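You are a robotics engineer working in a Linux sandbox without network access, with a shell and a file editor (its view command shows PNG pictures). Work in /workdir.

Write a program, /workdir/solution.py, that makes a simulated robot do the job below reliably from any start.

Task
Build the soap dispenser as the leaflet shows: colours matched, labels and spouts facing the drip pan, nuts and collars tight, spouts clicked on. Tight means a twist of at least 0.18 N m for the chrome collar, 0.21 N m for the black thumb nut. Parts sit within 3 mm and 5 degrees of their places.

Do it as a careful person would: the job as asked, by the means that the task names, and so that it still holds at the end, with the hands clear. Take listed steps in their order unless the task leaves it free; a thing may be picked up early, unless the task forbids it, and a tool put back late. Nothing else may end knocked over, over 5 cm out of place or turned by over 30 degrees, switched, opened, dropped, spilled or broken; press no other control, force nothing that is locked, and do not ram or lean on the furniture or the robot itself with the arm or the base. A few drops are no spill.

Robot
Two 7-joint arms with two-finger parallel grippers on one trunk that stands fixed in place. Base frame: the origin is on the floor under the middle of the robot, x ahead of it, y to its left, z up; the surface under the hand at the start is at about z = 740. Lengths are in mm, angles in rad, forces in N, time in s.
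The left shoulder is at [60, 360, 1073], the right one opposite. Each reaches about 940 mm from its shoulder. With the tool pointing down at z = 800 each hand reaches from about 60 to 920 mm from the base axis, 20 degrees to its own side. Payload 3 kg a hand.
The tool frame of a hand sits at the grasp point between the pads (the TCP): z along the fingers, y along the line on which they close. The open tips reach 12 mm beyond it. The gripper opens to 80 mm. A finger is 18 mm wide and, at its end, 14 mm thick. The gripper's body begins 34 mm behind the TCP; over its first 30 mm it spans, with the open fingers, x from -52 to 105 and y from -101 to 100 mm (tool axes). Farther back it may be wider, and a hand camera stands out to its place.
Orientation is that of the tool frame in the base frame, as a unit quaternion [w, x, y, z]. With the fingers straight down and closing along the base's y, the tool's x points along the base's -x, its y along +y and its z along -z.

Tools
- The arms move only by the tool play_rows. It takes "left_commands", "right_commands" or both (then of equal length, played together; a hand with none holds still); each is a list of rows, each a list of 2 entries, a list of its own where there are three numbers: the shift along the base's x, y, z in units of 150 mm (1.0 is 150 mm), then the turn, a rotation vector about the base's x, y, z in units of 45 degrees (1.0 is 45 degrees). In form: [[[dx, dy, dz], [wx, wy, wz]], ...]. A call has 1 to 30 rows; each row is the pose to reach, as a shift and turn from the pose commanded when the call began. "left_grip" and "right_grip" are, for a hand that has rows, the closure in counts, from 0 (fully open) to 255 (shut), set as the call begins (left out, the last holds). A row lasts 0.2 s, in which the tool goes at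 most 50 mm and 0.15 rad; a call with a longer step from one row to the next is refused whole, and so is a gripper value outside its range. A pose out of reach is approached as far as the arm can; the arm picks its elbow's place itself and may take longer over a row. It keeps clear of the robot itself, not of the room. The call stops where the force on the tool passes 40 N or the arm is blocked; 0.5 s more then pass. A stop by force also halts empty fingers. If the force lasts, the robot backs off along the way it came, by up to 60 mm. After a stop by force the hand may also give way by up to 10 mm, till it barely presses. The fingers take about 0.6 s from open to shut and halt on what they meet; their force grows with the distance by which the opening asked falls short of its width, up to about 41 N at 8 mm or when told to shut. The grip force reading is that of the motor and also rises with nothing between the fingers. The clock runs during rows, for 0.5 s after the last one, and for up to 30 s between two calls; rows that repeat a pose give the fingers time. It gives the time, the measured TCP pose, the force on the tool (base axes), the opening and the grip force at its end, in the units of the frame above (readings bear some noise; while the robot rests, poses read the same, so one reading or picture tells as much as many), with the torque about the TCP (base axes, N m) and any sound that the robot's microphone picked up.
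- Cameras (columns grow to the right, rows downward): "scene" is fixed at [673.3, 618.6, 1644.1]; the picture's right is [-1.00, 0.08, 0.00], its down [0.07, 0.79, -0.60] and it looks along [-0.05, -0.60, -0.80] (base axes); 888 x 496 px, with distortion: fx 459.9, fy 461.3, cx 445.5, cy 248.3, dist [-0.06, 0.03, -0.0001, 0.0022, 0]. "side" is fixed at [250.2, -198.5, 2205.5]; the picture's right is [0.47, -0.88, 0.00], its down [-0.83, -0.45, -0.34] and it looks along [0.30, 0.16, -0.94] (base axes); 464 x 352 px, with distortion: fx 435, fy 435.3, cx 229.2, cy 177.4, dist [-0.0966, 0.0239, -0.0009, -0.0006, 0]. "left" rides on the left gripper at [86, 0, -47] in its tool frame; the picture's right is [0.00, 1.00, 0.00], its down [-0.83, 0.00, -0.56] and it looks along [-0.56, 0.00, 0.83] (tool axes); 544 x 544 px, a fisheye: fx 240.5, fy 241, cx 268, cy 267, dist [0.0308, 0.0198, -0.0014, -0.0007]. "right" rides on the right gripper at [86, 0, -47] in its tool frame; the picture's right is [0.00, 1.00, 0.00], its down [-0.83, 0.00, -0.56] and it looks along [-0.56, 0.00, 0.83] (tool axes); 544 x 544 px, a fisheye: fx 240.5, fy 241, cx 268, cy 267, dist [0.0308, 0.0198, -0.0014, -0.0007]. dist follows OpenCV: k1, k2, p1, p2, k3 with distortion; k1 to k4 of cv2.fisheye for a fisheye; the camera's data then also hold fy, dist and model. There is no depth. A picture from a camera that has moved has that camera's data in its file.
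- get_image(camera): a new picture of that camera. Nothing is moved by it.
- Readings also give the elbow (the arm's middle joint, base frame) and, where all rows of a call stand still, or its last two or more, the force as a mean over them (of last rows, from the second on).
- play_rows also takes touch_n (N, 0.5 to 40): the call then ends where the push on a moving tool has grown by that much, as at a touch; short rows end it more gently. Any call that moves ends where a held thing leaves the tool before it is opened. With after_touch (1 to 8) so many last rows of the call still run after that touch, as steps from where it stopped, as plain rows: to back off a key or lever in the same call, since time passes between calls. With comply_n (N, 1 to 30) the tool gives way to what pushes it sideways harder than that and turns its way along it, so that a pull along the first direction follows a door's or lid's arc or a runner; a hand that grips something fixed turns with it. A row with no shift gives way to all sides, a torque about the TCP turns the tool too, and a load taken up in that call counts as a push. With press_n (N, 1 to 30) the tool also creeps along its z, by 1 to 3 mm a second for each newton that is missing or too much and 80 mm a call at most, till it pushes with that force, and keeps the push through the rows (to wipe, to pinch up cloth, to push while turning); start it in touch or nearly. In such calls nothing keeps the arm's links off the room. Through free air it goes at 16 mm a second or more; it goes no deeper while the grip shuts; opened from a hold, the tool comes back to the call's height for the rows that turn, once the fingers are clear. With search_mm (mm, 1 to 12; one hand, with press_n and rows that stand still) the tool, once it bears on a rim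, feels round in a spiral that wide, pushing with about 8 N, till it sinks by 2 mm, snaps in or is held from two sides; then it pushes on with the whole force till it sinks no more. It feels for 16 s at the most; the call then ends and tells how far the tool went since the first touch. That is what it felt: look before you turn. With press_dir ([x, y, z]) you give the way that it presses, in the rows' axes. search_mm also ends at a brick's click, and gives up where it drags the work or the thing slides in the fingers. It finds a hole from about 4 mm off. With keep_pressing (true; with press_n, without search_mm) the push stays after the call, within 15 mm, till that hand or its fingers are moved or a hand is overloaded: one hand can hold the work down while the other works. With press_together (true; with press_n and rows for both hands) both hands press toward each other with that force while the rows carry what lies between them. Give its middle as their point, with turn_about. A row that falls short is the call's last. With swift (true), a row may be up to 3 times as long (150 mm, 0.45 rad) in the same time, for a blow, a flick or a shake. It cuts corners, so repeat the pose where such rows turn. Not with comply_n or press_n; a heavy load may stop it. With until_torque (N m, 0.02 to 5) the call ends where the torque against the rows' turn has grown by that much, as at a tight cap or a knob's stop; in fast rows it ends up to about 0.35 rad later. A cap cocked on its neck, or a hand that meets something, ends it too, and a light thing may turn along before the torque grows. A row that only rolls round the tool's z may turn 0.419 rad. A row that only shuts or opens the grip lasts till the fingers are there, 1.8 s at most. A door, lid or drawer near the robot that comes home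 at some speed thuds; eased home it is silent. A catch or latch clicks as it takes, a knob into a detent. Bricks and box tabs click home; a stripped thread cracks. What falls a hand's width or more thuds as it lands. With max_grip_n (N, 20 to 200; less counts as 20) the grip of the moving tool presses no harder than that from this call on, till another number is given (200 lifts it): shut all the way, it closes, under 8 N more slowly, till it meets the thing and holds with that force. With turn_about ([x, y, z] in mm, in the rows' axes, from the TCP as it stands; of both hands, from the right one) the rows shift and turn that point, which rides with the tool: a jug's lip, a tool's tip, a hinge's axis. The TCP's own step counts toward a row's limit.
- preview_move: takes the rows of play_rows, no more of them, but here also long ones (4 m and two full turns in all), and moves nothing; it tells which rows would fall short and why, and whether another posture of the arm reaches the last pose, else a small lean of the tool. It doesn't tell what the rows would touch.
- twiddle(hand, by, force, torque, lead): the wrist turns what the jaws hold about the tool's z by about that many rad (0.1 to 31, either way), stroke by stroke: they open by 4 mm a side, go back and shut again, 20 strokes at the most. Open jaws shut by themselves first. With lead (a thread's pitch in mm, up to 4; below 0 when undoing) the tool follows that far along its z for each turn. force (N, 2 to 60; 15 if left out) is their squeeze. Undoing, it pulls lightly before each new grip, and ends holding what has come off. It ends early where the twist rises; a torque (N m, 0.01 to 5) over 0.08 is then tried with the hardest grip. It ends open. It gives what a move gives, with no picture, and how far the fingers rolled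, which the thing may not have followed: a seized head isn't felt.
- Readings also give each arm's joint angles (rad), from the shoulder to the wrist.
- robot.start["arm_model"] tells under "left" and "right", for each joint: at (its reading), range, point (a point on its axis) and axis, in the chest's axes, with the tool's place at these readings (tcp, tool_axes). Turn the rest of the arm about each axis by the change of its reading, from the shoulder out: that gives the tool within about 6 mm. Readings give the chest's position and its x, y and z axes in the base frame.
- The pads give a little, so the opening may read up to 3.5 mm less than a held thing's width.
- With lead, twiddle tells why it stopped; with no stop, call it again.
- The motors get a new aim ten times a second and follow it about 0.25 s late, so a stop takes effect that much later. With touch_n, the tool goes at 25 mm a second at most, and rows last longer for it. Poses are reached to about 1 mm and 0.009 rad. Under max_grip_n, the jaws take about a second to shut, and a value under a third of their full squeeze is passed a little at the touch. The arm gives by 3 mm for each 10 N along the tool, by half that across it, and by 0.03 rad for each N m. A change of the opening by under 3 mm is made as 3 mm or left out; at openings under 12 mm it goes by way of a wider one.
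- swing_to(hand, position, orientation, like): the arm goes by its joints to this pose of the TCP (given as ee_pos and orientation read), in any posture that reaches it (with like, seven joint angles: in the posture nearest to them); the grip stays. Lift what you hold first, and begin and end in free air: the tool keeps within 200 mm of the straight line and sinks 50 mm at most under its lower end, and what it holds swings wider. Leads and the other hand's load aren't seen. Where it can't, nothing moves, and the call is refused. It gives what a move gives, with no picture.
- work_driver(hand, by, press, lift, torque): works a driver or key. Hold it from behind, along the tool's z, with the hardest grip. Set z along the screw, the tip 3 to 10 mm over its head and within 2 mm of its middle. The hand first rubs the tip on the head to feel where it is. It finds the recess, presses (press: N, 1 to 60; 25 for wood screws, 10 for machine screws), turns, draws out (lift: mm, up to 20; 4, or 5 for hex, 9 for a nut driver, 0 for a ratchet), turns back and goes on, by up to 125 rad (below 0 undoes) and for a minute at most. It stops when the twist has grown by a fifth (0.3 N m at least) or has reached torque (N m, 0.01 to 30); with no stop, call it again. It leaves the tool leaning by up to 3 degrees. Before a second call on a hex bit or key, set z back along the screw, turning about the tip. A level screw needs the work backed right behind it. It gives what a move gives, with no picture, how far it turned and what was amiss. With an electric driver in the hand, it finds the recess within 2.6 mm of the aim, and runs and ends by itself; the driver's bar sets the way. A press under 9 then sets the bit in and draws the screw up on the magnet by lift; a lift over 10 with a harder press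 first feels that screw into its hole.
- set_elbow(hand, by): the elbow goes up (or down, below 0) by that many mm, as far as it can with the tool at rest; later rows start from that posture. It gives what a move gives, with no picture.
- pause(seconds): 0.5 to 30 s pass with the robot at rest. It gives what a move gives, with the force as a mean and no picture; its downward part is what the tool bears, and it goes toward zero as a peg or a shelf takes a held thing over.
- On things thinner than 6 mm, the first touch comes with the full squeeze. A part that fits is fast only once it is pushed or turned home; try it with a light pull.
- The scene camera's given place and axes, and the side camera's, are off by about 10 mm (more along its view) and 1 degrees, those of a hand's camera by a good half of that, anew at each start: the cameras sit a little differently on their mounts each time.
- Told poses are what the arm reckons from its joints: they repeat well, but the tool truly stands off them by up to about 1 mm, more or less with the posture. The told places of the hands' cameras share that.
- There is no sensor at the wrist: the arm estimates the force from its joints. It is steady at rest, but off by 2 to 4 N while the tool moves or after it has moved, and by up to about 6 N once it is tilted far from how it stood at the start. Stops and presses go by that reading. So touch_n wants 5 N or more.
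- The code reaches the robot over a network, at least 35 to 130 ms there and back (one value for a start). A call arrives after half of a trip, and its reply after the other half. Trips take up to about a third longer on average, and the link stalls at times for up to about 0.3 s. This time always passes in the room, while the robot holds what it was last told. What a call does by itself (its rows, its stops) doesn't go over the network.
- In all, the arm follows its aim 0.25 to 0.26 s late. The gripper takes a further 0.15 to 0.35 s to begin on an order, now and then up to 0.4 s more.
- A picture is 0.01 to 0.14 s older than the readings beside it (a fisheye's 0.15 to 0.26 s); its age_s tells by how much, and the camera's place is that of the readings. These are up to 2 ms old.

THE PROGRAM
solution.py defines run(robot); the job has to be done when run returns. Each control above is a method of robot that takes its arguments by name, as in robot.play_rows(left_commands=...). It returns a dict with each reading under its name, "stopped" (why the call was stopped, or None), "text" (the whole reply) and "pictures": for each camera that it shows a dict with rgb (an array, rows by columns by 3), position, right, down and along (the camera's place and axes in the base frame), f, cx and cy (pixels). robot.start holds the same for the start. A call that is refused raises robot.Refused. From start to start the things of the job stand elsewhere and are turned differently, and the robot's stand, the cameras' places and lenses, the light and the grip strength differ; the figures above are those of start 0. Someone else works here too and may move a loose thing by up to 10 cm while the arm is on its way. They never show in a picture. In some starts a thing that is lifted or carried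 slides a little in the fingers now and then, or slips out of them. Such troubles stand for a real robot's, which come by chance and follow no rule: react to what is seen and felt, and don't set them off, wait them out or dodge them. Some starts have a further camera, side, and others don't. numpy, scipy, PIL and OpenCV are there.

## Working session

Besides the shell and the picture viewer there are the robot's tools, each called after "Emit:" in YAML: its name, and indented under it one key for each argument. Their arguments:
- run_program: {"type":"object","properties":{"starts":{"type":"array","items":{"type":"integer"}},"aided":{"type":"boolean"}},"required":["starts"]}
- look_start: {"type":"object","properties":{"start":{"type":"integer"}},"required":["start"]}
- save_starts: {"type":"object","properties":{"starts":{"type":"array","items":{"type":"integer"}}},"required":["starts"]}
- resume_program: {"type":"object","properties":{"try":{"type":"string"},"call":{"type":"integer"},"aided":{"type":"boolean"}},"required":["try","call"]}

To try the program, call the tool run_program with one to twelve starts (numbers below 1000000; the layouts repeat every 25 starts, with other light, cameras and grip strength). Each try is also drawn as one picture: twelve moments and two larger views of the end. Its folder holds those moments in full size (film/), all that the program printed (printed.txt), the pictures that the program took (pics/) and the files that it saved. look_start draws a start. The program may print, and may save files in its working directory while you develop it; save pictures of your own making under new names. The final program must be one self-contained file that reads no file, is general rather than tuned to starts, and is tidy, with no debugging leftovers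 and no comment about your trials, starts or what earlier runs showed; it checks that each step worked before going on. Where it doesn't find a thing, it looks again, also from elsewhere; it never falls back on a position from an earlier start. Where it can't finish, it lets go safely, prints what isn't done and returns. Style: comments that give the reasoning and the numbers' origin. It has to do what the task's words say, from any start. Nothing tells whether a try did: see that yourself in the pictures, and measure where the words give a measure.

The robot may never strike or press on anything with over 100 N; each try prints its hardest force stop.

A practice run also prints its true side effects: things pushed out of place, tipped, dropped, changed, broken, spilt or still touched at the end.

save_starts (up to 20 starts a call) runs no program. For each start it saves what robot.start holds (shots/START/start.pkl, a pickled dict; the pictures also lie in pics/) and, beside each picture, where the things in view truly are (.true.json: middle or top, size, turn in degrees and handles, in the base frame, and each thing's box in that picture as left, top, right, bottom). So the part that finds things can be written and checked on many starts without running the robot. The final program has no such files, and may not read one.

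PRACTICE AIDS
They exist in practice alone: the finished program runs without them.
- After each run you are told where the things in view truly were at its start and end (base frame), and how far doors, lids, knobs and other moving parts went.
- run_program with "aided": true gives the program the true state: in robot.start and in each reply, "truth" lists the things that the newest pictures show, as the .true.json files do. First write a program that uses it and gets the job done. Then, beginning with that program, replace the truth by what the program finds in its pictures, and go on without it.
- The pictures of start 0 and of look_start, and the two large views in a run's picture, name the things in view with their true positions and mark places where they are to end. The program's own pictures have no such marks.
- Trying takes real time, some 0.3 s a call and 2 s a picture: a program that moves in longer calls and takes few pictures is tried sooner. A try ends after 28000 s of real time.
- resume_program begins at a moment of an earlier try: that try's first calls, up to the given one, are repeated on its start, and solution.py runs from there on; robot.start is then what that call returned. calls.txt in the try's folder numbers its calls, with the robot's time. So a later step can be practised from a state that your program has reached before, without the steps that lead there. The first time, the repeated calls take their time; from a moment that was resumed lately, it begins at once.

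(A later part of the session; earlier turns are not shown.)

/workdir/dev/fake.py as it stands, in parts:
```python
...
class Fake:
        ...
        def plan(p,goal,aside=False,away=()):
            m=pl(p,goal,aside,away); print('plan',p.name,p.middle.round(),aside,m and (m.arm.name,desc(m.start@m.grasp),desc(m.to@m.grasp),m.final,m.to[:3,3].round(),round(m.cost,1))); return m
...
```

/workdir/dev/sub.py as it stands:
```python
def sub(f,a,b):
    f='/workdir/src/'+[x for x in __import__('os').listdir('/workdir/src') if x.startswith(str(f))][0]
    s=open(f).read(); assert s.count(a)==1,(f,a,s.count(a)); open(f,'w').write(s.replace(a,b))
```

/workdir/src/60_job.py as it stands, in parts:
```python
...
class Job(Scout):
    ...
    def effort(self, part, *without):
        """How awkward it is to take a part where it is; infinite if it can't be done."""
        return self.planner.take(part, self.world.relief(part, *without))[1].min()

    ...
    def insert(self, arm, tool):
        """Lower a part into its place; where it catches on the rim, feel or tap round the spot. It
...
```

```bash
cd /workdir && cat dev/70_dev.py dev/fake.py dev/fall.sh dev/p1.py; cat mk.sh; ls dev
```

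```text
# ---- development only
import pickle, sys, time, traceback
LOG = open('log.txt', 'w', buffering=1)
class Recorder:
    def __init__(s, robot): s.r, s.start, s.Refused, s.calls, s.truth, s.t, s.npic = robot, robot.start, robot.Refused, [], [], 0, 0
    def __getattr__(s, name):
        def call(**k):
            if s.t > LIMIT: raise RuntimeError('time limit')
            try: r = getattr(s.r, name)(**k)
            except s.Refused as e: s.calls.append((name, k, str(e))); log('REFUSED', str(e)[:200]); raise
            q = dict(r); s.t = r.get('t', s.t)
            if q.get('pictures'):
                q['pictures'] = {c: dict(p, rgb=cv2.imencode('.png', p['rgb'], [cv2.IMWRITE_PNG_COMPRESSION, 1])[1]) for c, p in q['pictures'].items()}; s.npic += 1
            if r.get('truth') and name == 'get_image': s.truth = r['truth']
            s.calls.append((name, k, q)); return r
        return call
REC, LIMIT = None, 1900
def log(*a): print('%d|%.0f' % (len(REC.calls), REC.t), *a, file=LOG)
def f1(v): return ','.join('%.1f' % x for x in np.ravel(v))
def short(p): return ((p.tone or '')[:1] if p.tone in POCKETS else '') + p.kind.name
def terr(p, T):
    m = place(T, p.kind.middle); c = [np.array(t['centre']) - m for t in REC.truth if p.kind.name in t['name'] and (p.tone not in POCKETS or p.tone in t['name'])]
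    return 'tru ' + f1(min(c, key=np.linalg.norm)) if c else ''
def wrap_(cls, name, after=None, before=None):
    f = getattr(cls, name)
    def g(*a, **k):
        caller = sys._getframe(1).f_code.co_name; b = before(caller, *a, **k) if before else None
        r = f(*a, **k)
        if after: after(caller, b, r, *a, **k)
        return r
    setattr(cls, name, g)
def a_refine(caller, b, r, w, p, T, views, doubt, *a, **k):
    if caller not in ('refine_resting',):
        log('  fit', caller, short(p), 'e%.2f' % r[0], 'd', f1(place(r[1], p.kind.middle) - place(T, p.kind.middle)), 'r', f1(np.degrees(rotation_vector(r[1] @ inverse(T)))), terr(p, r[1]), 'pic', REC.npic - 1)
        FITS.append((caller, w.parts.index(p), REC.npic - 1, T, r[1], r[0], [q.T for q in w.parts]))
FITS = []
wrap_(World, 'refine', a_refine)
def a_play(caller, b, r, arm, poses, gap=None, **k):
    d = arm.pose[:3, 3] - poses[-1][:3, 3]
    log('   ', arm.name[0], caller, len(poses), f1(arm.pose[:3, 3]), 'd', f1(d), 'a%.1f' % apart(arm.pose, poses[-1])[1], 'F', f1(arm.read('wrist_force')), 'Mz%.2f' % arm.read('ft_torque')[2], 'j%.3f' % arm.read('joint angles')[6], 'q' + f1(np.take(arm.read('joint angles'), (0, 1, 2, 4))), 'g%.1f/%.0f' % (arm.gap, arm.read('finger_force')), (r or '')[15:75], arm.readings['heard'].strip())
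wrap_(Arm, 'play', a_play)
def a_plan(caller, b, m, P, p, goal, aside=False, away=()):
    lean = lambda T: angle_between(T[:3, 2], -Z)
    log('PLAN', short(p), f1(p.middle), 't%.0f' % angle_between(p.T[:3, 2], Z), 'aside' * bool(aside), 'None' if m is None else '%s lean %.0f>%.0f w%.0f/%.0f %s cost %.1f' % (m.arm.name, lean(m.start @ m.grasp), lean(m.to @ m.grasp), m.width, m.opening, 'final' if m.final else 'to ' + f1(m.to[:2, 3]), m.cost))
wrap_(Planner, 'plan', a_plan)
def b_search(caller, w, parts, *a): return list(parts), time.process_time()
def a_search(caller, b, r, w, parts, views, *a):
    log('SEARCH', caller, '%.0fs' % (time.process_time() - b[1]), '; '.join(short(p) + (' None' if p.T is None else ' %s t%.0f e%.2f %s' % (f1(p.middle), angle_between(p.T[:3, 2], Z), w.evidence(p, p.T, w.best_views(p, p.T, views)), terr(p, p.T) if len(b[0]) < 5 else '')) for p in b[0]))
wrap_(World, 'search', a_search, b_search)
wrap_(World, 'find_mat', lambda c, b, r, w, v: log('MAT %.2f' % r, f1(w.mat.T[:2, 3]), heading(w.mat.T[:3, 0])))
wrap_(World, 'find_label', lambda c, b, r, w, f, v: log('LABEL', short(f), 'ok' if f.faces is None else f1(f.faces * 10)))
wrap_(World, 'witness', lambda c, b, r, w, p, *a: c != 'evidence' and log('  witness', short(p), f1(r)))
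wrap_(World, 'evidence', lambda c, b, r, w, p, *a: c == 'check_host' and log('  base e%.2f' % r))
for n in ('measure_hosts', 'tighten', 'review', 'inspect', 'look_for_label', 'let_go', 'survey', 'make_room'):
    if hasattr(Job, n): wrap_(Job, n, None, lambda c, j, *a, n=n, **k: log(n.upper(), short(a[0]) if a and isinstance(a[0], Part) else ''))
wrap_(Job, 'stroke', lambda c, b, r, *a: log('TWIST %.0f %.2f' % r))
_run, _print = run, print
def run(robot):
    global REC, print
    REC = Recorder(robot); t0 = time.time()
    def print(*a, **k):
        if 'file' not in k: log('PRINT', *a); a = ('%d|%.0f' % (len(REC.calls), REC.t), *a)
        _print(*a, **k)
    try: _run(REC)
    except Exception: _print(traceback.format_exc()[-900:]); log(traceback.format_exc())
    finally:
        _print('t %.0f calls %d pics %d wall %.0f cpu %.0f' % (REC.t, len(REC.calls), REC.npic, time.time() - t0, time.process_time()))
        pickle.dump(dict(start=dict(robot.start), calls=REC.calls, fits=FITS), open('rec.pkl', 'wb'))
# kinematic stand-in: checks row limits, code paths and clearances; no vision
import sys,os; os.chdir('/workdir')
exec(open('/workdir/dev/env.py').read().replace('[1-5]*','[1-6]*'))
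class Fake:
    class Refused(Exception): pass
    def __init__(s,i):
        s.start=pickle.load(open(f'shots/{i}/start.pkl','rb')); s.rd={k:v for k,v in s.start.items() if k.startswith(('left','right'))}; s.t=0; s.n=0; s.worst=(1e3,); s.turned=0; s.rng=np.random.default_rng(i)
    def play_rows(s,**k):
        h='left' if 'left_commands' in k else 'right'; arm=s.job.arms[h=='right']; A=arm.told; prev=A; rows=k[h+'_commands']; assert len(rows)<=30; s.n+=1; s.t+=.6+.2*len(rows); stopped=None; heard=''
        fr=sys._getframe(2); names=[]
        frames=[]
        while fr: names.append(fr.f_code.co_name); frames.append(fr); fr=fr.f_back
        gap=s.rd[h+'_finger_gap']
        if h+'_grip' in k: gap=80*(1-k[h+'_grip']/255); gap=arm.width-.5 if gap<1 else gap; s.t+=.5*(len(rows)==1)
        w=s.job.world; sol=w.solids() if w.mat.T is not None and 'travel' in names else None
        for d,r in rows:
            T=pose(A[:3,3]+150*np.array(d),screw(np.r_[0,0,0,np.array(r)*np.pi/4])[:3,:3]@A[:3,:3]); mm,dg=apart(prev,T)
            if mm>50 or dg>(24 if 'tighten' in names and 'travel' not in names else 8.59): print('STEP',mm,dg,names[:4])
            l,g,_=arm.posture(T)
            if (l<2 or g<10) and w.mat.T is not None: print('REACH %.1f %.1f'%(l,g),T[:3,3].round(),names[:4]); break
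            if sol is not None:
                P=place(T,hand_solids(gap).skin(12))
                if arm.part: P=np.r_[P,place(T@arm.hold,arm.part.kind.skin[::7])]
                s.worst=min(s.worst,(float(round(sol.distance(P).min(),1)),s.n,names[2:4]))
            prev=T
        if 'touch_n' in k and 'lower' in names and ('set_down' in names or 'insert' in names) and fr_enough(sys._getframe(2))>5: T=raised(T,7); stopped='touch'
        if 'snap' in names: heard='snap'
        if names[1]=='rake' and 'touch_n' in k:
            p=[f.f_locals['part'] for f in frames if f.f_code.co_name=='rake'][0]; a,b=(place(S@arm.hold,(0,0,-90))[:2] for S in (A,T)); c=p.T[:2,3]+s.rng.normal(0,1.5,2)
            for u in np.linspace(0,1,80):
                q=a+(b-a)*u; d=c-q
                if np.linalg.norm(d)<14.25: c=q+unit(.6*unit(d)+.4*unit(d+.0*(b-a)))*14.25
            p.T=about(np.r_[c,0],turn(Z,s.rng.normal(0,15)))@shift(*(c-p.T[:2,3]),0)@p.T; s.ev.append('rake*(%.0f,%.0f)'%(c[0],c[1]-w.base.T[1,3]))
        j=list(s.rd[h+'_joint angles']); 
        if 'tighten' in names and k.get(h+'_grip',255)<250 and 'travel' not in names:
            p=[f.f_locals['part'] for f in frames if f.f_code.co_name=='tighten'][0]; th=THREADS[p.kind.name]
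            if p.turned>360*th.sink/th.pitch-200: j[6]-=arm.side*.012
        q=Rotation.from_matrix(T[:3,:3]).as_quat(); s.rd.update({h+'_ee_pos':list(T[:3,3]),h+'_orientation':[q[3],*q[:3]],h+'_finger_gap':gap,h+'_joint angles':j,h+'_finger_force':20 if gap<79 else 0})
        return dict(s.rd,stopped=stopped,heard=heard)
def fr_enough(f): return f.f_locals.get('enough',0)
src=open('dev/p1.py').read(); exec(src[src.index('def desc'):src.index('def sim')])
def go(i):
    r=Fake(i); j=Job(r); r.job=j; w=j.world; c=pickle.load(open('dev/cal.pkl','rb'))[i]; rng=np.random.default_rng(i); t0=time.time(); ev=r.ev=[]
    def begin():
        w.mat.T=c['mat']
        for p,T in zip(w.parts,pickle.load(open(f'dev/w{i}.pkl','rb'))): p.T=T
        for f in w.flasks: f.T=f.T@turn(Z,90*rng.integers(4))
        for p in w.parts: p.faces=None
    def look(arm,T=None,gap=None):
        if T is not None: j.park(j.arms[arm is j.arms[0]]); j.travel(arm,T,gap,rest=2)
        r.t+=.3
    globals()['log']=lambda *a:None; j.look_round=lambda *a,**k:[]; j.begin=begin; j.look=look; w.refine=lambda p,T,*a:(1,T); w.evidence=lambda *a:1; j.inspect=lambda p,v=None:setattr(p,'inspected',True); w.refine_base=lambda v:(1,w.base.T); w.label_shares=lambda *a:np.array([[0,1.]]*4); j.confirm=lambda *a:None
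    pk=j.pick
    def pick(p,m): ev.append(p.kind.name[:3]+m.arm.name[0].upper()*1+'' +('' if m.final else '*')); pk(p,m)
    j.pick=pick
    def find(p):
        if p.T is None: p.T=p.last; globals()['G']=j.planner.grasps; print(i,p.name,why(w,j.planner,p,p.seat),[(q.name,q.middle.round()) for q in w.loose(p) if q.solids.distance(p.middle[None])[0]<200]); raise KeyError
    j.find=find
    if os.environ.get('V'):
        pl=j.planner.plan
        def plan(p,goal,aside=False,away=()):
            m=pl(p,goal,aside,away); print('plan',p.name,p.middle.round(),aside,m and (m.arm.name,desc(m.start@m.grasp),desc(m.to@m.grasp),m.final,m.to[:3,3].round(),round(m.cost,1))); return m
        j.planner.plan=plan
    try: j.build()
    except KeyError: pass
    except Trouble as e: print('STOP',e)
    print(i,'t %.0f calls %d cpu %.0f'%(r.t,r.n,time.time()-t0),r.worst,' '.join(e for e in ev if '*' in e),flush=True)
if __name__=='__main__':
    for a in sys.argv[1:]: go(int(a))
export OMP_NUM_THREADS=1; cd /workdir; (python dev/fake.py $(seq 0 12) > v/o1.txt 2>&1 & python dev/fake.py $(seq 13 24) > v/o2.txt 2>&1; wait); cat v/o1.txt v/o2.txt | cut -c1-260
exec(open('/workdir/dev/env.py').read())
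start=pickle.load(open('shots/0/start.pkl','rb'))
def setup(i):
    c=pickle.load(open('/workdir/dev/cal.pkl','rb'))[i]; w=World(); w.mat.T=c['mat']
    for p,T in zip(w.parts,pickle.load(open(f'dev/w{i}.pkl','rb'))): p.T=T
    arms=[Arm(None,start,h,start['arm_model'][h]) for h in('left','right')]
    return w,Planner(w,arms)
def desc(T): return '%.0f'%angle_between(T[:3,2],-Z)
def why(w,P,p,goal):
    g=G[p.kind]; rel=w.relief(p); o=''
    for nm,T,want in(('take',p.T,np.ones(len(g.T),bool)),('put',goal,g.fine)):
        c,_=P.ways(g,(T@g.spins)[:,None],85,rel,want,nm=='put')
        if np.isfinite(c).any(): o+=' %s ok'%nm; continue
        tools=((T@g.spins)[:,None]@g.T[want]).reshape(-1,4,4); wd=np.tile(g.width[want],len(g.spins)); op=np.tile(g.opening[want],len(g.spins)); best=None
        for arm in P.arms:
            k=np.flatnonzero(arm.reaches(tools)&(tools[:,2,2]<-.45))
            if not len(k): continue
            pts=P.hand_points(arm,tools[k],wd[k],op[k]); d=np.concatenate([pts[:,:P.fingers,2]-rel.at(pts[:,:P.fingers],2)-.1,pts[:,P.fingers:,2]-rel.at(pts[:,P.fingers:],4)-3],1); j=d.min(1).argmax(); q=pts[j,d[j].argmin()]
            near=min(w.known(p),key=lambda x:x.solids.distance(q[None])[0]); dn=near.solids.distance(q[None])[0]
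            r=(d[j].min(),arm.name[0],desc(tools[k[j]]),'fing' if d[j].argmin()<P.fingers else 'body' if d[j].argmin()<len(P.points) else 'wrist',near.name if dn<12 else 'bench',q.round())
            if best is None or r[0]>best[0]: best=r
        o+=' %s at %s t%.0f %s'%(nm,p.middle.round(),angle_between(p.T[:3,2],Z),'unreachable' if best is None else '%.1f %s %s %s %s %s'%best)
    return o+'\n'
def sim(i,verbose=False):
    w,P=setup(i); B=w.base; P.grasps=G; rng=np.random.default_rng(i); t0=time.time(); out=[]; n=0
    for f in w.flasks: f.T=f.T@turn(Z,90*rng.integers(4))
    def do(p,goal,mat=False):
        nonlocal n
        s=''
        for k in range(5):
            t=time.time(); m=P.plan(p,goal,mat); t=time.time()-t
            if m is None: s+='NONE'+why(w,P,p,goal); break
            s+='%s%s>%s%s%s '%(m.arm.name[0],desc(m.start@m.grasp),desc(m.to@m.grasp),'' if m.final else '@%d,%d'%(m.to[0,3],m.to[1,3]-B.T[1,3]),'(%.0fs)'%t if t>3 else ''); n+=1
            p.T=m.to
            if not m.final:
                rest=p.kind.nearest_rest(m.to); R=m.to@inverse(rest); p.T=about(p.middle,swing(R[:3,2],Z))@p.T; p.T=raised(p.T,748-place(p.T,p.kind.skin)[:,2].min())
            if m.final or mat: break
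        if 'NONE' in s and not mat: p.T=goal
        if verbose or 'NONE' in s or k>1 or (m.cost>9 and not mat) or 's)' in s: out.append((p.tone or '')[:1]+p.kind.name[:3]+':'+s)
    do(w.pan,B.T@shift(-70,0,0)); do(w.grid,w.pan.T@shift(0,0,4))
    for p in w.tiles: do(p,B.T@shift(-35,p.y,0))
    do(w.bar,B.T@shift(0,0,90.5),True)
    for p in w.flasks: do(p,B.T@shift(0,p.y,0))
    do(w.bar,B.T@shift(0,0,90.5))
    for p,y in zip(w.nuts,(130,-130)): do(p,B.T@shift(0,y,102.4)); p.T=B.T@shift(0,y,95.5)
    for p,f in zip(w.pumps,w.flasks): do(p,f.T@shift(0,0,111))
    for p,f in zip(w.collars,w.flasks): do(p,f.T@shift(0,0,104.5)); p.T=f.T@shift(0,0,99)
    for p,f in zip(w.spouts,w.flasks): do(p,f.T@shift(0,0,131))
    if out: print(i,'y0 %.0f'%B.T[1,3],n,'moves %.0fs'%(time.time()-t0),'| '.join(out),flush=True)
t0=time.time(); G={}
for k in GRIPS: G[KINDS[k]]=Grasps(KINDS[k])
if __name__=='__main__':
    print({k.name:len(g.T) for k,g in G.items()},time.time()-t0)
    for a in sys.argv[1:]: sim(int(a.strip('v')),'v' in a)
cd /workdir; cat src/*.py > solution.py; [ "$1" = final ] || cat dev/70_dev.py >> solution.py; python -m pyflakes solution.py 2>/dev/null | head; python -c "compile(open('solution.py').read(),'s','exec')"; wc -l solution.py
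70_dev.py
75_exp.py
all.sh
cal.pkl
cal.py
cal2.py
cal3.py
env.py
f1.py
f2.py
f3.py
f4.py
f5.py
fake.py
fall.sh
fing.pkl
j1.py
k1.py
k2.py
l1.py
l2.py
n1.py
o1.py
p1.py
p2.py
pall.sh
r1.py
r2.py
r3.py
r4.py
r5.py
r6.py
r7.py
r8.py
r9.py
rec.py
s1.py
s2.py
s3.py
s4.py
sub.py
survey.py
sv.py
t1.py
t2.py
t3.py
t4.py
t5.py
t6.py
w0.pkl
w1.pkl
w10.pkl
w11.pkl
w12.pkl
w13.pkl
w14.pkl
w15.pkl
w16.pkl
w17.pkl
w18.pkl
w19.pkl
w2.pkl
w20.pkl
w21.pkl
w22.pkl
w23.pkl
w24.pkl
w3.pkl
w4.pkl
w5.pkl
w6.pkl
w7.pkl
w8.pkl
w9.pkl
```

```bash
cd /workdir && cat src/30_vision.py src/32_search.py; cat dev/env.py dev/sv.py
```

```text
# --------------------------------------------------------------------------------------------
# Seeing: pictures of the hand cameras, and fitting models to the edges in them.
# --------------------------------------------------------------------------------------------

# Hue (degrees), how far from it still counts, and the least saturation.
HUES = {"teal": (178, 24, 0.16), "orange": (28, 13, 0.36), "green": (128, 27, 0.22), "purple": (272, 35, 0.2)}
TONES = [*HUES, "black"]


def sample(image, uv):
    uv = np.asarray(uv, np.float32)
    return cv2.remap(image, uv[..., 0], uv[..., 1], cv2.INTER_LINEAR)


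class Camera:
    """What is learnt about a hand's camera: how it sits on its mount, how far its arm stands off
    the told poses, and its colour cast."""

    def __init__(self):
        self.nominal, self.mount, self.drift, self.whites = None, np.eye(4), np.eye(4), []

    def balance(self, rgb):
        """Scale the colours so that the table, the largest pale thing in view, is a neutral 180."""
        pixels = rgb[::6, ::6].reshape(-1, 3).astype(np.float32)
        pale = pixels[pixels.min(1) > np.percentile(pixels.min(1), 88)]
        if len(self.whites) < 9:                                 # close-ups show too little table
            self.whites.append(np.median(pale, axis=0))
        return rgb * (180 / np.median(self.whites, axis=0)).astype(np.float32)


class View:
    """One picture of a fisheye camera."""

    def __init__(self, picture, camera, tool, gap):
        # The camera is rigid with the tool, so its place follows from the tool's: the fingers and
        # what they hold then always stand at the same place in the picture.
        if camera.nominal is None:
            axes = Rotation.from_matrix(np.transpose([picture[k] for k in ("right", "down", "along")]))
            camera.nominal = inverse(tool) @ pose(picture["position"], axes.as_matrix())
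        self.told, self.camera = tool @ camera.nominal, camera
        self.focal, self.centre = np.array([picture["f"], picture["fy"]]), np.array([picture["cx"], picture["cy"]])
        self.dist = [*picture["dist"][::-1], 1]
        self.tool, self.hand = tool, hand_solids(gap).only(slice(0, 5)).at(tool)
        self.image = cv2.GaussianBlur(camera.balance(picture["rgb"]), (0, 0), 0.6)
        # Most of a picture is smooth, so the median step between pixels is the grain.
        middle = self.image[100:300, 100:440]
        self.grain = max(float(np.median(np.linalg.norm(np.diff(middle, axis=0), axis=-1))), 1.5)
        hue, saturation, value = cv2.split(cv2.cvtColor(cv2.GaussianBlur(self.image, (0, 0), 0.8), cv2.COLOR_RGB2HSV))
        tones = [np.clip((spread - np.abs(wrap(hue - middle))) / 8 + 0.5, 0, 1)
                 * np.clip((saturation - least) / 0.1 + 0.5, 0, 1) * np.clip(value / 15 - 1, 0, 1)
                 for middle, spread, least in HUES.values()]
        tones.append(np.clip((85 - value) / 25, 0, 1) * np.clip((0.35 - saturation) / 0.1, 0, 1))
        self.tones = {name: (255 * t).astype(np.uint8) for name, t in zip(TONES, tones)}

    def moved(self, tool):
        """The same camera with its open hand at another pose, to tell what it would see there."""
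        view = copy.copy(self)
        view.told, view.hand = tool @ self.camera.nominal, hand_solids(80).only(slice(0, 5)).at(tool)
        return view

    @property
    def T(self):
        return self.camera.drift @ self.told @ self.camera.mount

    @property
    def eye(self):
        return self.T[:3, 3]

    def project(self, points):
        c = place(inverse(self.T), points)
        r = np.hypot(c[..., 0], c[..., 1]) + 1e-9
        angle = np.arctan2(r, c[..., 2])
        scale = angle * np.polyval(self.dist, np.minimum(angle, 1.6) ** 2) / r
        return c[..., :2] * scale[..., None] * self.focal + self.centre

    def rays(self, uv):
        """Sight lines in the camera's own axes."""
        q = (uv - self.centre) / self.focal
        angle = bent = np.linalg.norm(q, axis=-1, keepdims=True) + 1e-12
        for _ in range(6):
            angle = bent / np.polyval(self.dist, angle ** 2)
        return np.concatenate([q * np.sin(angle) / bent, np.cos(angle)], -1)

    def sees(self, points, margin=1.5):
        """Which points lie inside the picture's circle and are not behind the hand."""
        uv = self.project(points)
        size = np.array(self.image.shape[1::-1])
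        inside = (np.linalg.norm(uv - self.centre, axis=-1) < 1.18 * self.focal[0]) & ((uv > 5) & (uv < size - 6)).all(-1)
        inside[inside] = ~self.hand.hide(points[inside], self.eye, margin)
        return inside

    def contour(self, shape, T, others):
        """The shape's visible edge points, with their pixels, directions there and outward normals.
        The other solids may hide it; None says that nothing does, not even the hand."""
        points, tangent, outward, outline, _ = shape.contour(T, self.eye)
        keep = np.ones(len(points), bool)
        if others is not None:
            keep = self.sees(points)
            keep[keep] = ~(shape.solids.at(T) + others).hide(points[keep], self.eye)
        points, uv = points[keep], self.project(points[keep])
        along = self.project(points + 0.3 * tangent[keep]) - uv
        # An edge seen end on has many points in few pixels: they count for less.
        weight = np.minimum(np.linalg.norm(along, axis=1) / 0.3, 1)
        along = unit(along)
        across = np.stack([-along[:, 1], along[:, 0]], 1)
        across[((self.project(points + 0.3 * outward[keep]) - uv) * across).sum(1) < 0] *= -1
        return points, uv, along, across, outline[keep], weight

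    def match(self, shape, T, others, reach, tone=None):
        """Look across each model edge for an edge in the picture, within reach (pixels).

        Returns the model points, the planes through the eye and the edges found (as normals in
        the camera's axes), and weights. With a tone, only edges where that tone ends count.
        """
        points, uv, along, across, outline, weight = self.contour(shape, T, others)
        if not len(points):
            return points, points, weight
        steps = np.arange(-reach - 1, reach + 1.01, 0.5)
        image = self.image if tone is None else self.tones[tone]
        profile = sum(sample(image, uv[:, None] + across[:, None] * steps[:, None] + k * along[:, None])
                      .astype(np.float32) for k in (-1.5, 0, 1.5)) / 3
        fall = profile[:, :-2] - profile[:, 2:]
        slope = np.linalg.norm(fall, axis=-1) / self.grain if tone is None else fall * outline[:, None] / 8
        peak = (slope[:, 1:-1] >= slope[:, 2:]) & (slope[:, 1:-1] > slope[:, :-2]) & (slope[:, 1:-1] > 1.5)
        merit = peak * np.clip(slope[:, 1:-1], 0, 16) ** 0.7 * np.exp(-0.5 * (steps[2:-2] / (0.6 * reach)) ** 2)
        i = np.flatnonzero(peak.any(1))
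        j = merit[i].argmax(1) + 1
        before, at, after = slope[i, j - 1], slope[i, j], slope[i, j + 1]
        found = uv[i] + across[i] * (steps[j + 1] + 0.25 * (before - after) / (before - 2 * at + after - 1e-6))[:, None]
        planes = unit(np.cross(self.rays(found), self.rays(found + 0.5 * along[i])))
        return points[i], planes, weight[i] * np.minimum(at / 6, 1)

    def residuals(self, points, planes):
        """Pixels between model points and the edges found, and how these change with a small
        screw motion of the points in the base frame, and of the camera in its own."""
        local = place(inverse(self.T), points)
        normal = planes * self.focal[0] / np.linalg.norm(local, axis=1, keepdims=True)
        world = normal @ self.T[:3, :3].T
        return (local * normal).sum(1), np.hstack([world, np.cross(points, world)]), -np.hstack([normal, np.cross(local, normal)])

    def evidence(self, shape, T, others, tone=None):
        """How well the picture bears the shape out: (sum of agreement, sum of weights).

        An edge that runs the model's way counts up to +1, one across it -1, so that clutter gives 0.
        """
        points, uv, along, across, outline, weight = self.contour(shape, T, others)
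        if not len(points):
            return 0.0, 0.0
        spots = uv[:, None] + across[:, None] * np.array([-0.6, 0, 0.6])[:, None]
        a, b = (((sample(self.image, spots + 0.7 * d[:, None]) - sample(self.image, spots - 0.7 * d[:, None])) ** 2)
                .sum(-1).mean(-1) for d in (across, along))
        agreement = (a - b) / (a + b + (4 * self.grain) ** 2)
        if tone:
            inside = sample(self.tones[tone], uv[:, None] + across[:, None] * np.array([-2.5, -1.2, 2.0])[:, None]) / 255
            agreement *= np.where(outline, inside[:, :2].max(1), inside.max(1))
        weight = weight * (200 / np.linalg.norm(points - self.eye, axis=1)) ** 2
        return float(agreement @ weight), float(weight.sum())


def robust_step(residual, slopes, weight, prior, offset, scale):
    """The step that best removes the residuals, with outliers set aside and a prior held to."""
    step = np.zeros(len(offset))
    for _ in range(5):
        w = weight / (1 + ((residual + slopes @ step) / scale) ** 2) ** 2
        step = -np.linalg.solve(slopes.T @ (slopes * w[:, None]) + prior, slopes.T @ (w * residual) + prior @ offset)
    return step


def lever(frame):
    """Turns a small screw motion in the frame's axes, about its origin, into one in the base frame."""
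    R, p = frame[:3, :3], frame[:3, 3]
    return np.block([[R, np.cross(p, R.T).T], [np.zeros((3, 3)), R]])


def stiffness(doubt):
    """The prior for doubts given in mm and degrees."""
    return np.diag(1 / np.r_[doubt[:3], np.radians(doubt[3:])] ** 2)


def fit(shape, T, views, others, doubt, frame=None, reaches=(5, 4, 3, 2, 1.5), tone=None):
    """Refine a pose. The doubt in it is given along and about the axes of the frame."""
    frame = shift(T[:3, 3]) if frame is None else frame
    moved = np.eye(4)
    for reach in reaches:
        now = frame @ moved @ inverse(frame) @ T
        rows = []
        for view in views:
            points, planes, weight = view.match(shape, now, others, reach, tone)
            residual, slopes, _ = view.residuals(points, planes)
            rows.append((residual, slopes @ lever(frame), weight))
        moved = screw(robust_step(*map(np.concatenate, zip(*rows)), stiffness(doubt), unscrew(moved), 0.3 * reach)) @ moved
    return frame @ moved @ inverse(frame) @ T


def calibrate(views, things, others, reaches, tone=None, mounts=True):
    """Fit the cameras' mounts and the arms' drifts together with the places of things that lie flat."""
    cameras = list({view.camera: None for view in views})
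    n, m = len(things), len(cameras)
    # The task puts a hand's camera about 6 mm and half a degree off, and the tool 1 mm.
    doubts = ([(50, 50, 1e-3, 1e-3, 1e-3, 20)] * n + [(3, 3, 3, 0.3, 0.3, 0.3)] * m
              + [(0.3, 0.3, 0.3, 0.02, 0.02, 0.02)] * m)
    prior = np.diag(np.concatenate([np.diag(stiffness(d)) for d in doubts]))
    middle = shift(things[0].T[:3, 3])
    for reach in reaches:
        rows = []
        for (k, thing), view in itertools.product(enumerate(things), views):
            points, planes, weight = view.match(thing.shape, thing.T, others(thing), reach, tone)
            residual, by_motion, by_mount = view.residuals(points, planes)
            slopes, c = np.zeros((len(points), n + 2 * m, 6)), cameras.index(view.camera)
            slopes[:, k] = by_motion @ lever(shift(thing.T[:3, 3]))
            slopes[:, n + c], slopes[:, n + m + c] = by_mount * mounts, -by_motion @ lever(middle)
            rows.append((residual, slopes.reshape(-1, 6 * len(doubts)), weight))
        so_far = ([np.zeros(6)] * n + [unscrew(c.mount) * mounts for c in cameras]
                  + [unscrew(inverse(middle) @ c.drift @ middle) for c in cameras])
        steps = robust_step(*map(np.concatenate, zip(*rows)), prior, np.concatenate(so_far), 0.3 * reach)
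        steps = [screw(step) for step in steps.reshape(-1, 6)]
        for thing, step in zip(things, steps):
            thing.T = about(thing.T[:3, 3], step) @ thing.T
        for c, camera in enumerate(cameras):
            camera.mount = camera.mount @ steps[n + c]
            camera.drift = about(middle[:3, 3], steps[n + m + c]) @ camera.drift


def centre_on_pads(camera, views):
    """Correct a camera's place by its view of the pads, which the arm's own errors don't touch."""
    shifts = []
    for view in views:
        if view.camera is camera:
            tool = camera.drift @ view.tool
            seen = fit(pads_shape(), tool, [view], None, (3, 3, 3, 1e-3, 1e-3, 1e-3), reaches=(8, 6, 4, 3, 2))
            shifts.append((tool - seen)[:3, 3] @ view.T[:3, :3])
    camera.mount = camera.mount @ shift(np.median(shifts, axis=0))


class Relief:
    """The height of the topmost solid over each square millimetre of the table."""

    LOW, SIZE = np.array([380, -900]), np.array([800, 1700])

    def __init__(self, solids, under=None):
        self.z = np.zeros(self.SIZE, np.float32) if under is None else under.copy()
        for k, (frame, half) in enumerate(zip(solids.frames, solids.halves)):
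            span = np.abs(frame[:2, :3]) @ half + 1
            x, y = (np.arange(*np.clip([int(c - s - low), int(c + s - low) + 2], 0, size))
                    for c, s, low, size in zip(frame[:2, 3], span, self.LOW, self.SIZE))
            if len(x) and len(y):
                cells = self.z[x[0]:x[-1] + 1, y[0]:y[-1] + 1]
                tops = np.stack(np.meshgrid(x + self.LOW[0], y + self.LOW[1], [2000.0], indexing="ij"), -1).reshape(-1, 3)
                enter, leave = solids.only([k]).cut(tops, tops - 2000 * Z, 0)
                np.maximum(cells, np.where(enter < leave, 2000 * (1 - enter), 0).reshape(cells.shape), out=cells)
        self.widened = {0: self.z}

    def at(self, points, margin=0):
        """The greatest height within the margin of each point; for a margin below 0, the least."""
        if margin not in self.widened:
            disc = cv2.getStructuringElement(cv2.MORPH_ELLIPSE, (2 * abs(margin) + 1,) * 2)
            self.widened[margin] = (cv2.dilate if margin > 0 else cv2.erode)(self.z, disc)
        x, y = (np.clip(points[..., k] - self.LOW[k] + 0.5, 0, self.SIZE[k] - 1).astype(np.int32) for k in (0, 1))
        return self.widened[margin][x, y]


class Layers:
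    """The views laid onto surfaces at given heights over the ground, to find things by their top view.

    An edge that truly lies at such a height falls on the same cells in all views, and others don't.
    A cell holds the edge's strength and its doubled direction as a complex number.
    """

    STEP = 2.0

    def __init__(self, views, low, high, ground):
        self.views, self.low, self.levels = views, np.array(low, float), {}
        self.cells = np.stack(np.meshgrid(*(np.arange(a, b, self.STEP) for a, b in zip(low, high)), [0.0], indexing="ij"), -1)[:, :, 0]
        self.cells[..., 2] = ground(self.cells)
        z = self.cells[..., 2].astype(np.float32)
        self.even = cv2.morphologyEx(z, cv2.MORPH_GRADIENT, np.ones((3, 3))) < 3

    def level(self, height, tone):
        if height not in self.levels:
            size = self.cells.shape[:2]
            edges, tones, total = np.zeros(size, np.complex64), np.zeros((len(TONES), *size), np.float32), np.zeros(size, np.float32)
            for view in self.views:
                first, last = (np.clip((view.eye[:2] + d - self.low) / self.STEP, 0, size).astype(int) for d in ((-480, -380), (480, 380)))
                if (last - first).min() < 8:
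                    continue
                window = np.s_[first[0]:last[0], first[1]:last[1]]
                points = self.cells[window] + height * Z
                few = points[2::4, 2::4]
                distance = np.linalg.norm(view.eye - few, axis=-1)
                weight = view.sees(few.reshape(-1, 3), 4).reshape(distance.shape) * (200 * np.maximum(view.eye[2] - few[..., 2], 0) / distance ** 2) ** 2
                weight = cv2.resize(weight.astype(np.float32), points.shape[1::-1])
                uv = view.project(points).astype(np.float32)
                image = sample(view.image, uv)
                gx, gy = cv2.Sobel(image, -1, 0, 1, scale=0.25), cv2.Sobel(image, -1, 1, 0, scale=0.25)
                xx, yy, xy = (cv2.transform(a * b, np.ones((1, 3))) for a, b in ((gx, gx), (gy, gy), (gx, gy)))
                edges[window] += weight * (xx - yy + 2j * xy) / (xx + yy + (8 * view.grain) ** 2)
                for k, name in enumerate(TONES):
                    tones[k][window] += weight * sample(view.tones[name], uv)
                total[window] += weight
            total += 0.1
            self.levels[height] = edges * self.even / total, (tones / total).astype(np.uint8)
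        edges, tones = self.levels[height]
        if tone:
            edges = edges * cv2.dilate(tones[TONES.index(tone)], np.ones((5, 5))) / np.float32(255)
        return [cv2.GaussianBlur(np.ascontiguousarray(c), (0, 0), 0.6) for c in (edges.real, edges.imag)]

    def find(self, shape, rest, yaws, tone, count, allowed=True):
        """The best places for a shape that rests so, as (score, pose), best first."""
        eye = np.array([3.0, 2.0, 1e4])
        points, tangent, *_ = shape.contour(rest, eye)
        keep = (np.abs(tangent[:, 2]) < 0.5) & ~shape.solids.at(rest).hide(points, eye)
        every = max(1, keep.sum() // 50)
        points, tangent = points[keep][::every], tangent[keep][::every]
        middle = (points.min(0) + points.max(0)) / 2 * [1, 1, 0]
        # Heights are put in steps of 4 mm, and only the five commonest are used.
        heights = 4 * np.round(points[:, 2] / 4)
        values, counts = np.unique(heights, return_counts=True)
        values = values[np.argsort(-counts)[:5]]
        heights = values[np.abs(heights[:, None] - values).argmin(1)]
        pad = int(np.linalg.norm((points - middle)[:, :2], axis=1).max() / self.STEP) + 2
        maps = {h: [np.pad(c, pad) for c in self.level(h, tone)] for h in values}
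        n, m = self.even.shape
        best, best_yaw = np.zeros((n, m), np.float32), np.zeros((n, m), np.float32)
        for yaw in yaws:
            score = np.zeros((n, m), np.float32)
            cells = np.round(place(turn(Z, yaw), points - middle)[:, :2] / self.STEP).astype(int) + pad
            for (i, j), angle, h in zip(cells, 2 * (np.arctan2(tangent[:, 1], tangent[:, 0]) + np.radians(yaw)), heights):
                for layer, factor in zip(maps[h], (-np.cos(angle), -np.sin(angle))):
                    cv2.scaleAdd(layer[i:i + n, j:j + m], factor / len(cells), score, score)
            best_yaw[score > best] = yaw
            np.maximum(best, score, out=best)
        peaks = np.argwhere((best == cv2.dilate(best, np.ones((9, 9)))) & (best > 0.04) & allowed)
        peaks = peaks[np.argsort(-best[tuple(peaks.T)])[:count]]
        floor = ndimage.median_filter(self.cells[..., 2], 3)
        return [(float(best[i, j]), shift(*self.cells[i, j, :2], floor[i, j]) @ turn(Z, best_yaw[i, j]) @ shift(-middle) @ rest)
                for i, j in peaks]


def triangulate(views):
    """Points of print and other texture that two of the views both show."""
    sift, points = cv2.SIFT_create(contrastThreshold=0.02), [np.zeros((0, 3))]
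    found = [(view, *sift.detectAndCompute(np.clip(view.image.mean(-1), 0, 255).astype(np.uint8), None)) for view in views]
    for (a, spots_a, marks_a), (b, spots_b, marks_b) in itertools.combinations(found, 2):
        pairs = [m for m, second in cv2.BFMatcher().knnMatch(marks_a, marks_b, 2) if m.distance < 0.8 * second.distance]
        ray_a = a.rays(np.reshape([spots_a[m.queryIdx].pt for m in pairs], (-1, 2))) @ a.T[:3, :3].T
        ray_b = b.rays(np.reshape([spots_b[m.trainIdx].pt for m in pairs], (-1, 2))) @ b.T[:3, :3].T
        normal, between_eyes = np.cross(ray_a, ray_b), b.eye - a.eye
        sine = np.linalg.norm(normal, axis=1) + 1e-9
        depth = (np.cross(between_eyes, ray_b) * normal).sum(1) / sine ** 2
        # Sight lines have to meet, at a fair angle, and beyond the fingers.
        good = (np.abs(normal @ between_eyes) < 1.5 * sine) & (sine > 0.14) & (depth > 130)
        points.append(a.eye + (ray_a * depth[:, None])[good])
    return np.concatenate(points)
import sys,time,pickle,glob,types
sys.path[:0]=['/workdir','/workdir/dev']
for f in sorted(glob.glob('/workdir/src/[1-5]*.py')): exec(compile(open(f).read(),f,'exec'))
from sv import survey
cv2.setNumThreads(1); np.set_printoptions(precision=2,suppress=True,linewidth=160)
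def load_views(i):
    d=survey(i); cams={'left':Camera(),'right':Camera()}
    return d,cams,[View(v['pic'],cams[v['hand']],v['pose'],v['gap']) for v in d['views']]
def overlay(v,items,scale=4,pad=12,gamma=.7,others=Solids(),box=None):
    pts=[v.contour(sh,T,others)[1] for sh,T in items]; uv=np.concatenate(pts)
    if not len(uv): return np.zeros((10,10,3),np.uint8)
    lo=np.maximum(uv.min(0)-pad,0).astype(int); hi=np.minimum(uv.max(0)+pad,543).astype(int)
    if box is not None: lo,hi=np.array(box[:2]),np.array(box[2:])
    if scale>20: scale=scale/max(hi-lo)
    im=(255*np.clip(v.image[lo[1]:hi[1],lo[0]:hi[0],::-1]/255,0,1)**gamma).astype(np.uint8); im=cv2.resize(im,None,fx=scale,fy=scale,interpolation=cv2.INTER_CUBIC)
    for p in uv: cv2.circle(im,tuple((((p-lo+.5)*scale-.5)*16).astype(int)),13,(0,0,255),-1,cv2.LINE_AA,4)
    return im
def mosaic(ims,W=1600):
    rows=[];cur=[]
    for i in ims:
        i=i[:,:W]
        if sum(c.shape[1]+3 for c in cur)+i.shape[1]>W and cur: rows.append(cur);cur=[]
        cur.append(i)
    rows.append(cur); out=[]
    for r in rows:
        h=max(i.shape[0] for i in r); x=np.hstack([cv2.copyMakeBorder(i,0,h-i.shape[0]+3,0,3,0) for i in r]); out.append(cv2.copyMakeBorder(x,0,0,0,max(0,W+3-x.shape[1]),0)[:,:W+3])
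    return np.vstack(out)
def label(im,t):
    im=np.ascontiguousarray(im); cv2.putText(im,str(t),(3,13),0,.42,(0,0,0),3); cv2.putText(im,str(t),(3,13),0,.42,(0,255,255),1); return im
def ortho(views,z,x0,x1,y0,y1,step=1.,power=3):
    xs=np.arange(x1,x0,-step); ys=np.arange(y1,y0,-step); P=np.stack([*np.meshgrid(xs,ys,indexing='ij'),np.full((len(xs),len(ys)),z)],-1)
    acc=0;W=1e-30
    for v in views:
        c=P[::6,::6]; m=cv2.resize(v.sees(c.reshape(-1,3),5).reshape(c.shape[:2]).astype(np.float32),P.shape[1::-1])>.99
        d=P-v.eye; r=np.linalg.norm(d,axis=-1); w=(m*(-d[...,2]/r*200/r).clip(0)**power)[...,None]
        acc=acc+w*sample(v.image,v.project(P)); W=W+w
    return (255*np.clip(acc/W/255,0,1)**.8).astype(np.uint8)[...,::-1]
def calibrated(i):
    d,cams,V=load_views(i); c=pickle.load(open('/workdir/dev/cal.pkl','rb'))[i]
    for h in cams: cams[h].mount,cams[h].drift=c['mount'][h],c['drift'][h]
    for v,e in zip(V,d['views']): v.hand=hand_solids(e['gap']).only(slice(0,5)).at(v.camera.drift@e['pose'])
    return d,c,V
import pickle,glob,numpy as np,cv2,sys
def survey(i):
    f=glob.glob(f'/workdir/runs/01[345]_start{i}/survey.pkl')[0]; return pickle.load(open(f,'rb'))
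if __name__=='__main__':
    d=survey(int(sys.argv[1])); ims=[(255*(v['pic']['rgb'][:420,:,::-1]/255)**.7).astype(np.uint8) for v in d['views']]
    for k,im in enumerate(ims): cv2.putText(im,str(k),(5,25),0,.8,(0,0,255),2)
    a=np.vstack([np.hstack(ims[r*4:r*4+4]) for r in range(4)]); cv2.imwrite('/workdir/v/a.png',cv2.resize(a,None,fx=.85,fy=.85,interpolation=cv2.INTER_AREA))
    print({k:(type(v).__name__) for k,v in d['start'].items()}); print(d['views'][0]['pic'].keys()); print(d['start']['pictures']['scene'].keys())
```

```bash
cd /workdir && python - <<'E'
import sys; sys.path.insert(0,'dev')
from sub import sub
sub(60,'''                if shut_in and self.planner.plan(part, part.seat, True, [part.middle]):''','''                if shut_in and np.isfinite(self.effort(part)):''')
E
cat dev/sub.py; export OMP_NUM_THREADS=1; (V=1 python dev/fake.py 3 > v/o1.txt 2>&1 & V=1 python dev/fake.py 14 > v/o2.txt 2>&1; wait); head -40 v/o1.txt | cut -c1-250; echo; head -20 v/o2.txt | cut -c1-250
```

```text
def sub(f,a,b):
    f='/workdir/src/'+[x for x in __import__('os').listdir('/workdir/src') if x.startswith(str(f))][0]
    s=open(f).read(); assert s.count(a)==1,(f,a,s.count(a)); open(f,'w').write(s.replace(a,b))
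plan pan [617.   7. 755.] False ('right', '0', '0', np.True_, array([714., -60., 760.]), np.float64(0.3))
plan grid [ 671. -326.  758.] False ('right', '0', '0', np.True_, array([714., -60., 764.]), np.float64(0.5))
plan green tile [627. 285. 762.] False ('left', '21', '21', np.True_, array([749.,  12., 760.]), np.float64(6.0))
plan orange tile [627. 145. 762.] False ('left', '21', '21', np.True_, array([749., -60., 760.]), np.float64(5.9))
plan purple tile [627. 215. 762.] False ('right', '21', '21', np.True_, array([ 749., -132.,  760.]), np.float64(4.4))
plan bar [871. -60. 762.] 1 None
plan bar [871. -60. 762.] 1 None
plan bar [871. -60. 762.] 1 None
plan bar [871. -60. 762.] 1 None
plan bar [871. -60. 762.] 1 ('right', '21', '21', False, array([ 635., -254.,  748.]), np.float64(17.7))
plan orange spout [ 623. -155.  760.] True ('right', '0', '0', False, array([646.,  70., 748.]), np.float64(6.3))
plan orange spout [ 623. -155.  760.] 40 ('right', '0', '0', False, array([646.,  70., 748.]), np.float64(6.3))
plan bar [871. -60. 762.] 1 ('right', '21', '21', False, array([ 635., -238.,  748.]), np.float64(17.7))
plan green flask [877. 273. 804.] False ('left', '7', '7', np.True_, array([784.,  12., 760.]), np.float64(2.8))
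plan orange flask [760. 365. 796.] False ('left', '14', '14', np.True_, array([784., -60., 760.]), np.float64(3.9))
plan purple flask [951. 223. 796.] False ('left', '35', '35', np.False_, array([635., -30., 748.]), np.float64(15.5))
plan purple flask [635. -30. 803.] False ('right', '0', '0', np.True_, array([ 784., -132.,  760.]), np.float64(0.4))
plan bar [ 635. -238.  750.] False ('right', '0', '0', np.True_, array([784., -60., 851.]), np.float64(0.5))
plan nut [618. 364. 747.] False ('left', '0', '0', np.True_, array([784.,  70., 862.]), np.float64(0.2))
plan nut [589. 204. 757.] True ('left', '6', '0', False, array([ 635., -174.,  748.]), np.float64(6.6))
plan nut [ 635. -174.  755.] False ('right', '0', '0', np.True_, array([ 784., -190.,  862.]), np.float64(0.0))
plan pump [ 858. -290.  813.] False ('right', '7', '7', np.True_, array([784.,  12., 871.]), np.float64(1.4))
plan pump [ 859. -345.  813.] False ('right', '7', '7', np.True_, array([784., -60., 871.]), np.float64(1.4))
plan pump [ 858. -400.  813.] False ('right', '7', '7', np.True_, array([ 784., -132.,  871.]), np.float64(1.4))
plan collar [773. 280. 757.] False ('left', '7', '7', np.True_, array([784.,  12., 865.]), np.float64(2.9))
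plan collar [824. 168. 756.] False ('left', '14', '14', np.True_, array([784., -60., 865.]), np.float64(5.2))
plan collar [773. 151. 756.] False ('left', '0', '0', np.False_, array([ 635., -174.,  748.]), np.float64(7.6))
plan collar [ 635. -174.  756.] False ('right', '0', '0', np.True_, array([ 784., -132.,  865.]), np.float64(1.5))
plan green spout [ 789. -441.  759.] False ('right', '28', '28', np.True_, array([784.,  12., 891.]), np.float64(6.8))
plan orange spout [635.  50. 759.] False ('right', '0', '0', np.True_, array([784., -60., 891.]), np.float64(0.3))
plan purple spout [ 758. -531.  751.] False ('right', '0', '0', np.True_, array([ 784., -132.,  891.]), np.float64(0.5))
3 t 938 calls 462 cpu 36 (9.2, 30, ['fit_in', 'advance']) spoR* barR* flaL* nutL* colL*

plan pan [634. -10. 755.] False ('left', '0', '0', np.True_, array([713., -60., 760.]), np.float64(0.4))
plan grid [ 629. -290.  758.] False ('right', '0', '0', np.True_, array([713., -60., 764.]), np.float64(0.5))
plan green tile [628. 285. 762.] False None
plan green tile [628. 285. 762.] False None
plan green tile [628. 285. 762.] False ('left', '41', '41', np.False_, array([628., 216., 748.]), np.float64(25.7))
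plan purple tile [628. 215. 762.] True ('left', '0', '0', False, array([628., 216., 748.]), np.float64(14.0))
plan purple tile [628. 215. 762.] 42 ('left', '0', '0', False, array([628., 216., 748.]), np.float64(14.0))
plan green tile [628. 285. 762.] False None
plan green tile [628. 285. 762.] False None
plan green tile [628. 285. 762.] False ('left', '41', '41', np.False_, array([628., 216., 748.]), np.float64(25.7))
plan purple tile [628. 216. 762.] True ('left', '0', '0', False, array([628., 216., 748.]), np.float64(14.0))
plan purple tile [628. 216. 762.] 42 ('left', '0', '0', False, array([628., 216., 748.]), np.float64(14.0))
plan green tile [628. 285. 762.] False None
plan green tile [628. 285. 762.] False None
plan green tile [628. 285. 762.] False ('left', '41', '41', np.False_, array([628., 216., 748.]), np.float64(25.7))
plan purple tile [628. 216. 762.] True ('left', '0', '0', False, array([628., 216., 748.]), np.float64(14.0))
plan purple tile [628. 216. 762.] 42 ('left', '0', '0', False, array([628., 216., 748.]), np.float64(14.0))
plan green tile [628. 285. 762.] False None
plan green tile [628. 285. 762.] False None
plan green tile [628. 285. 762.] False ('left', '41', '41', np.False_, array([628., 216., 748.]), np.float64(25.7))
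```

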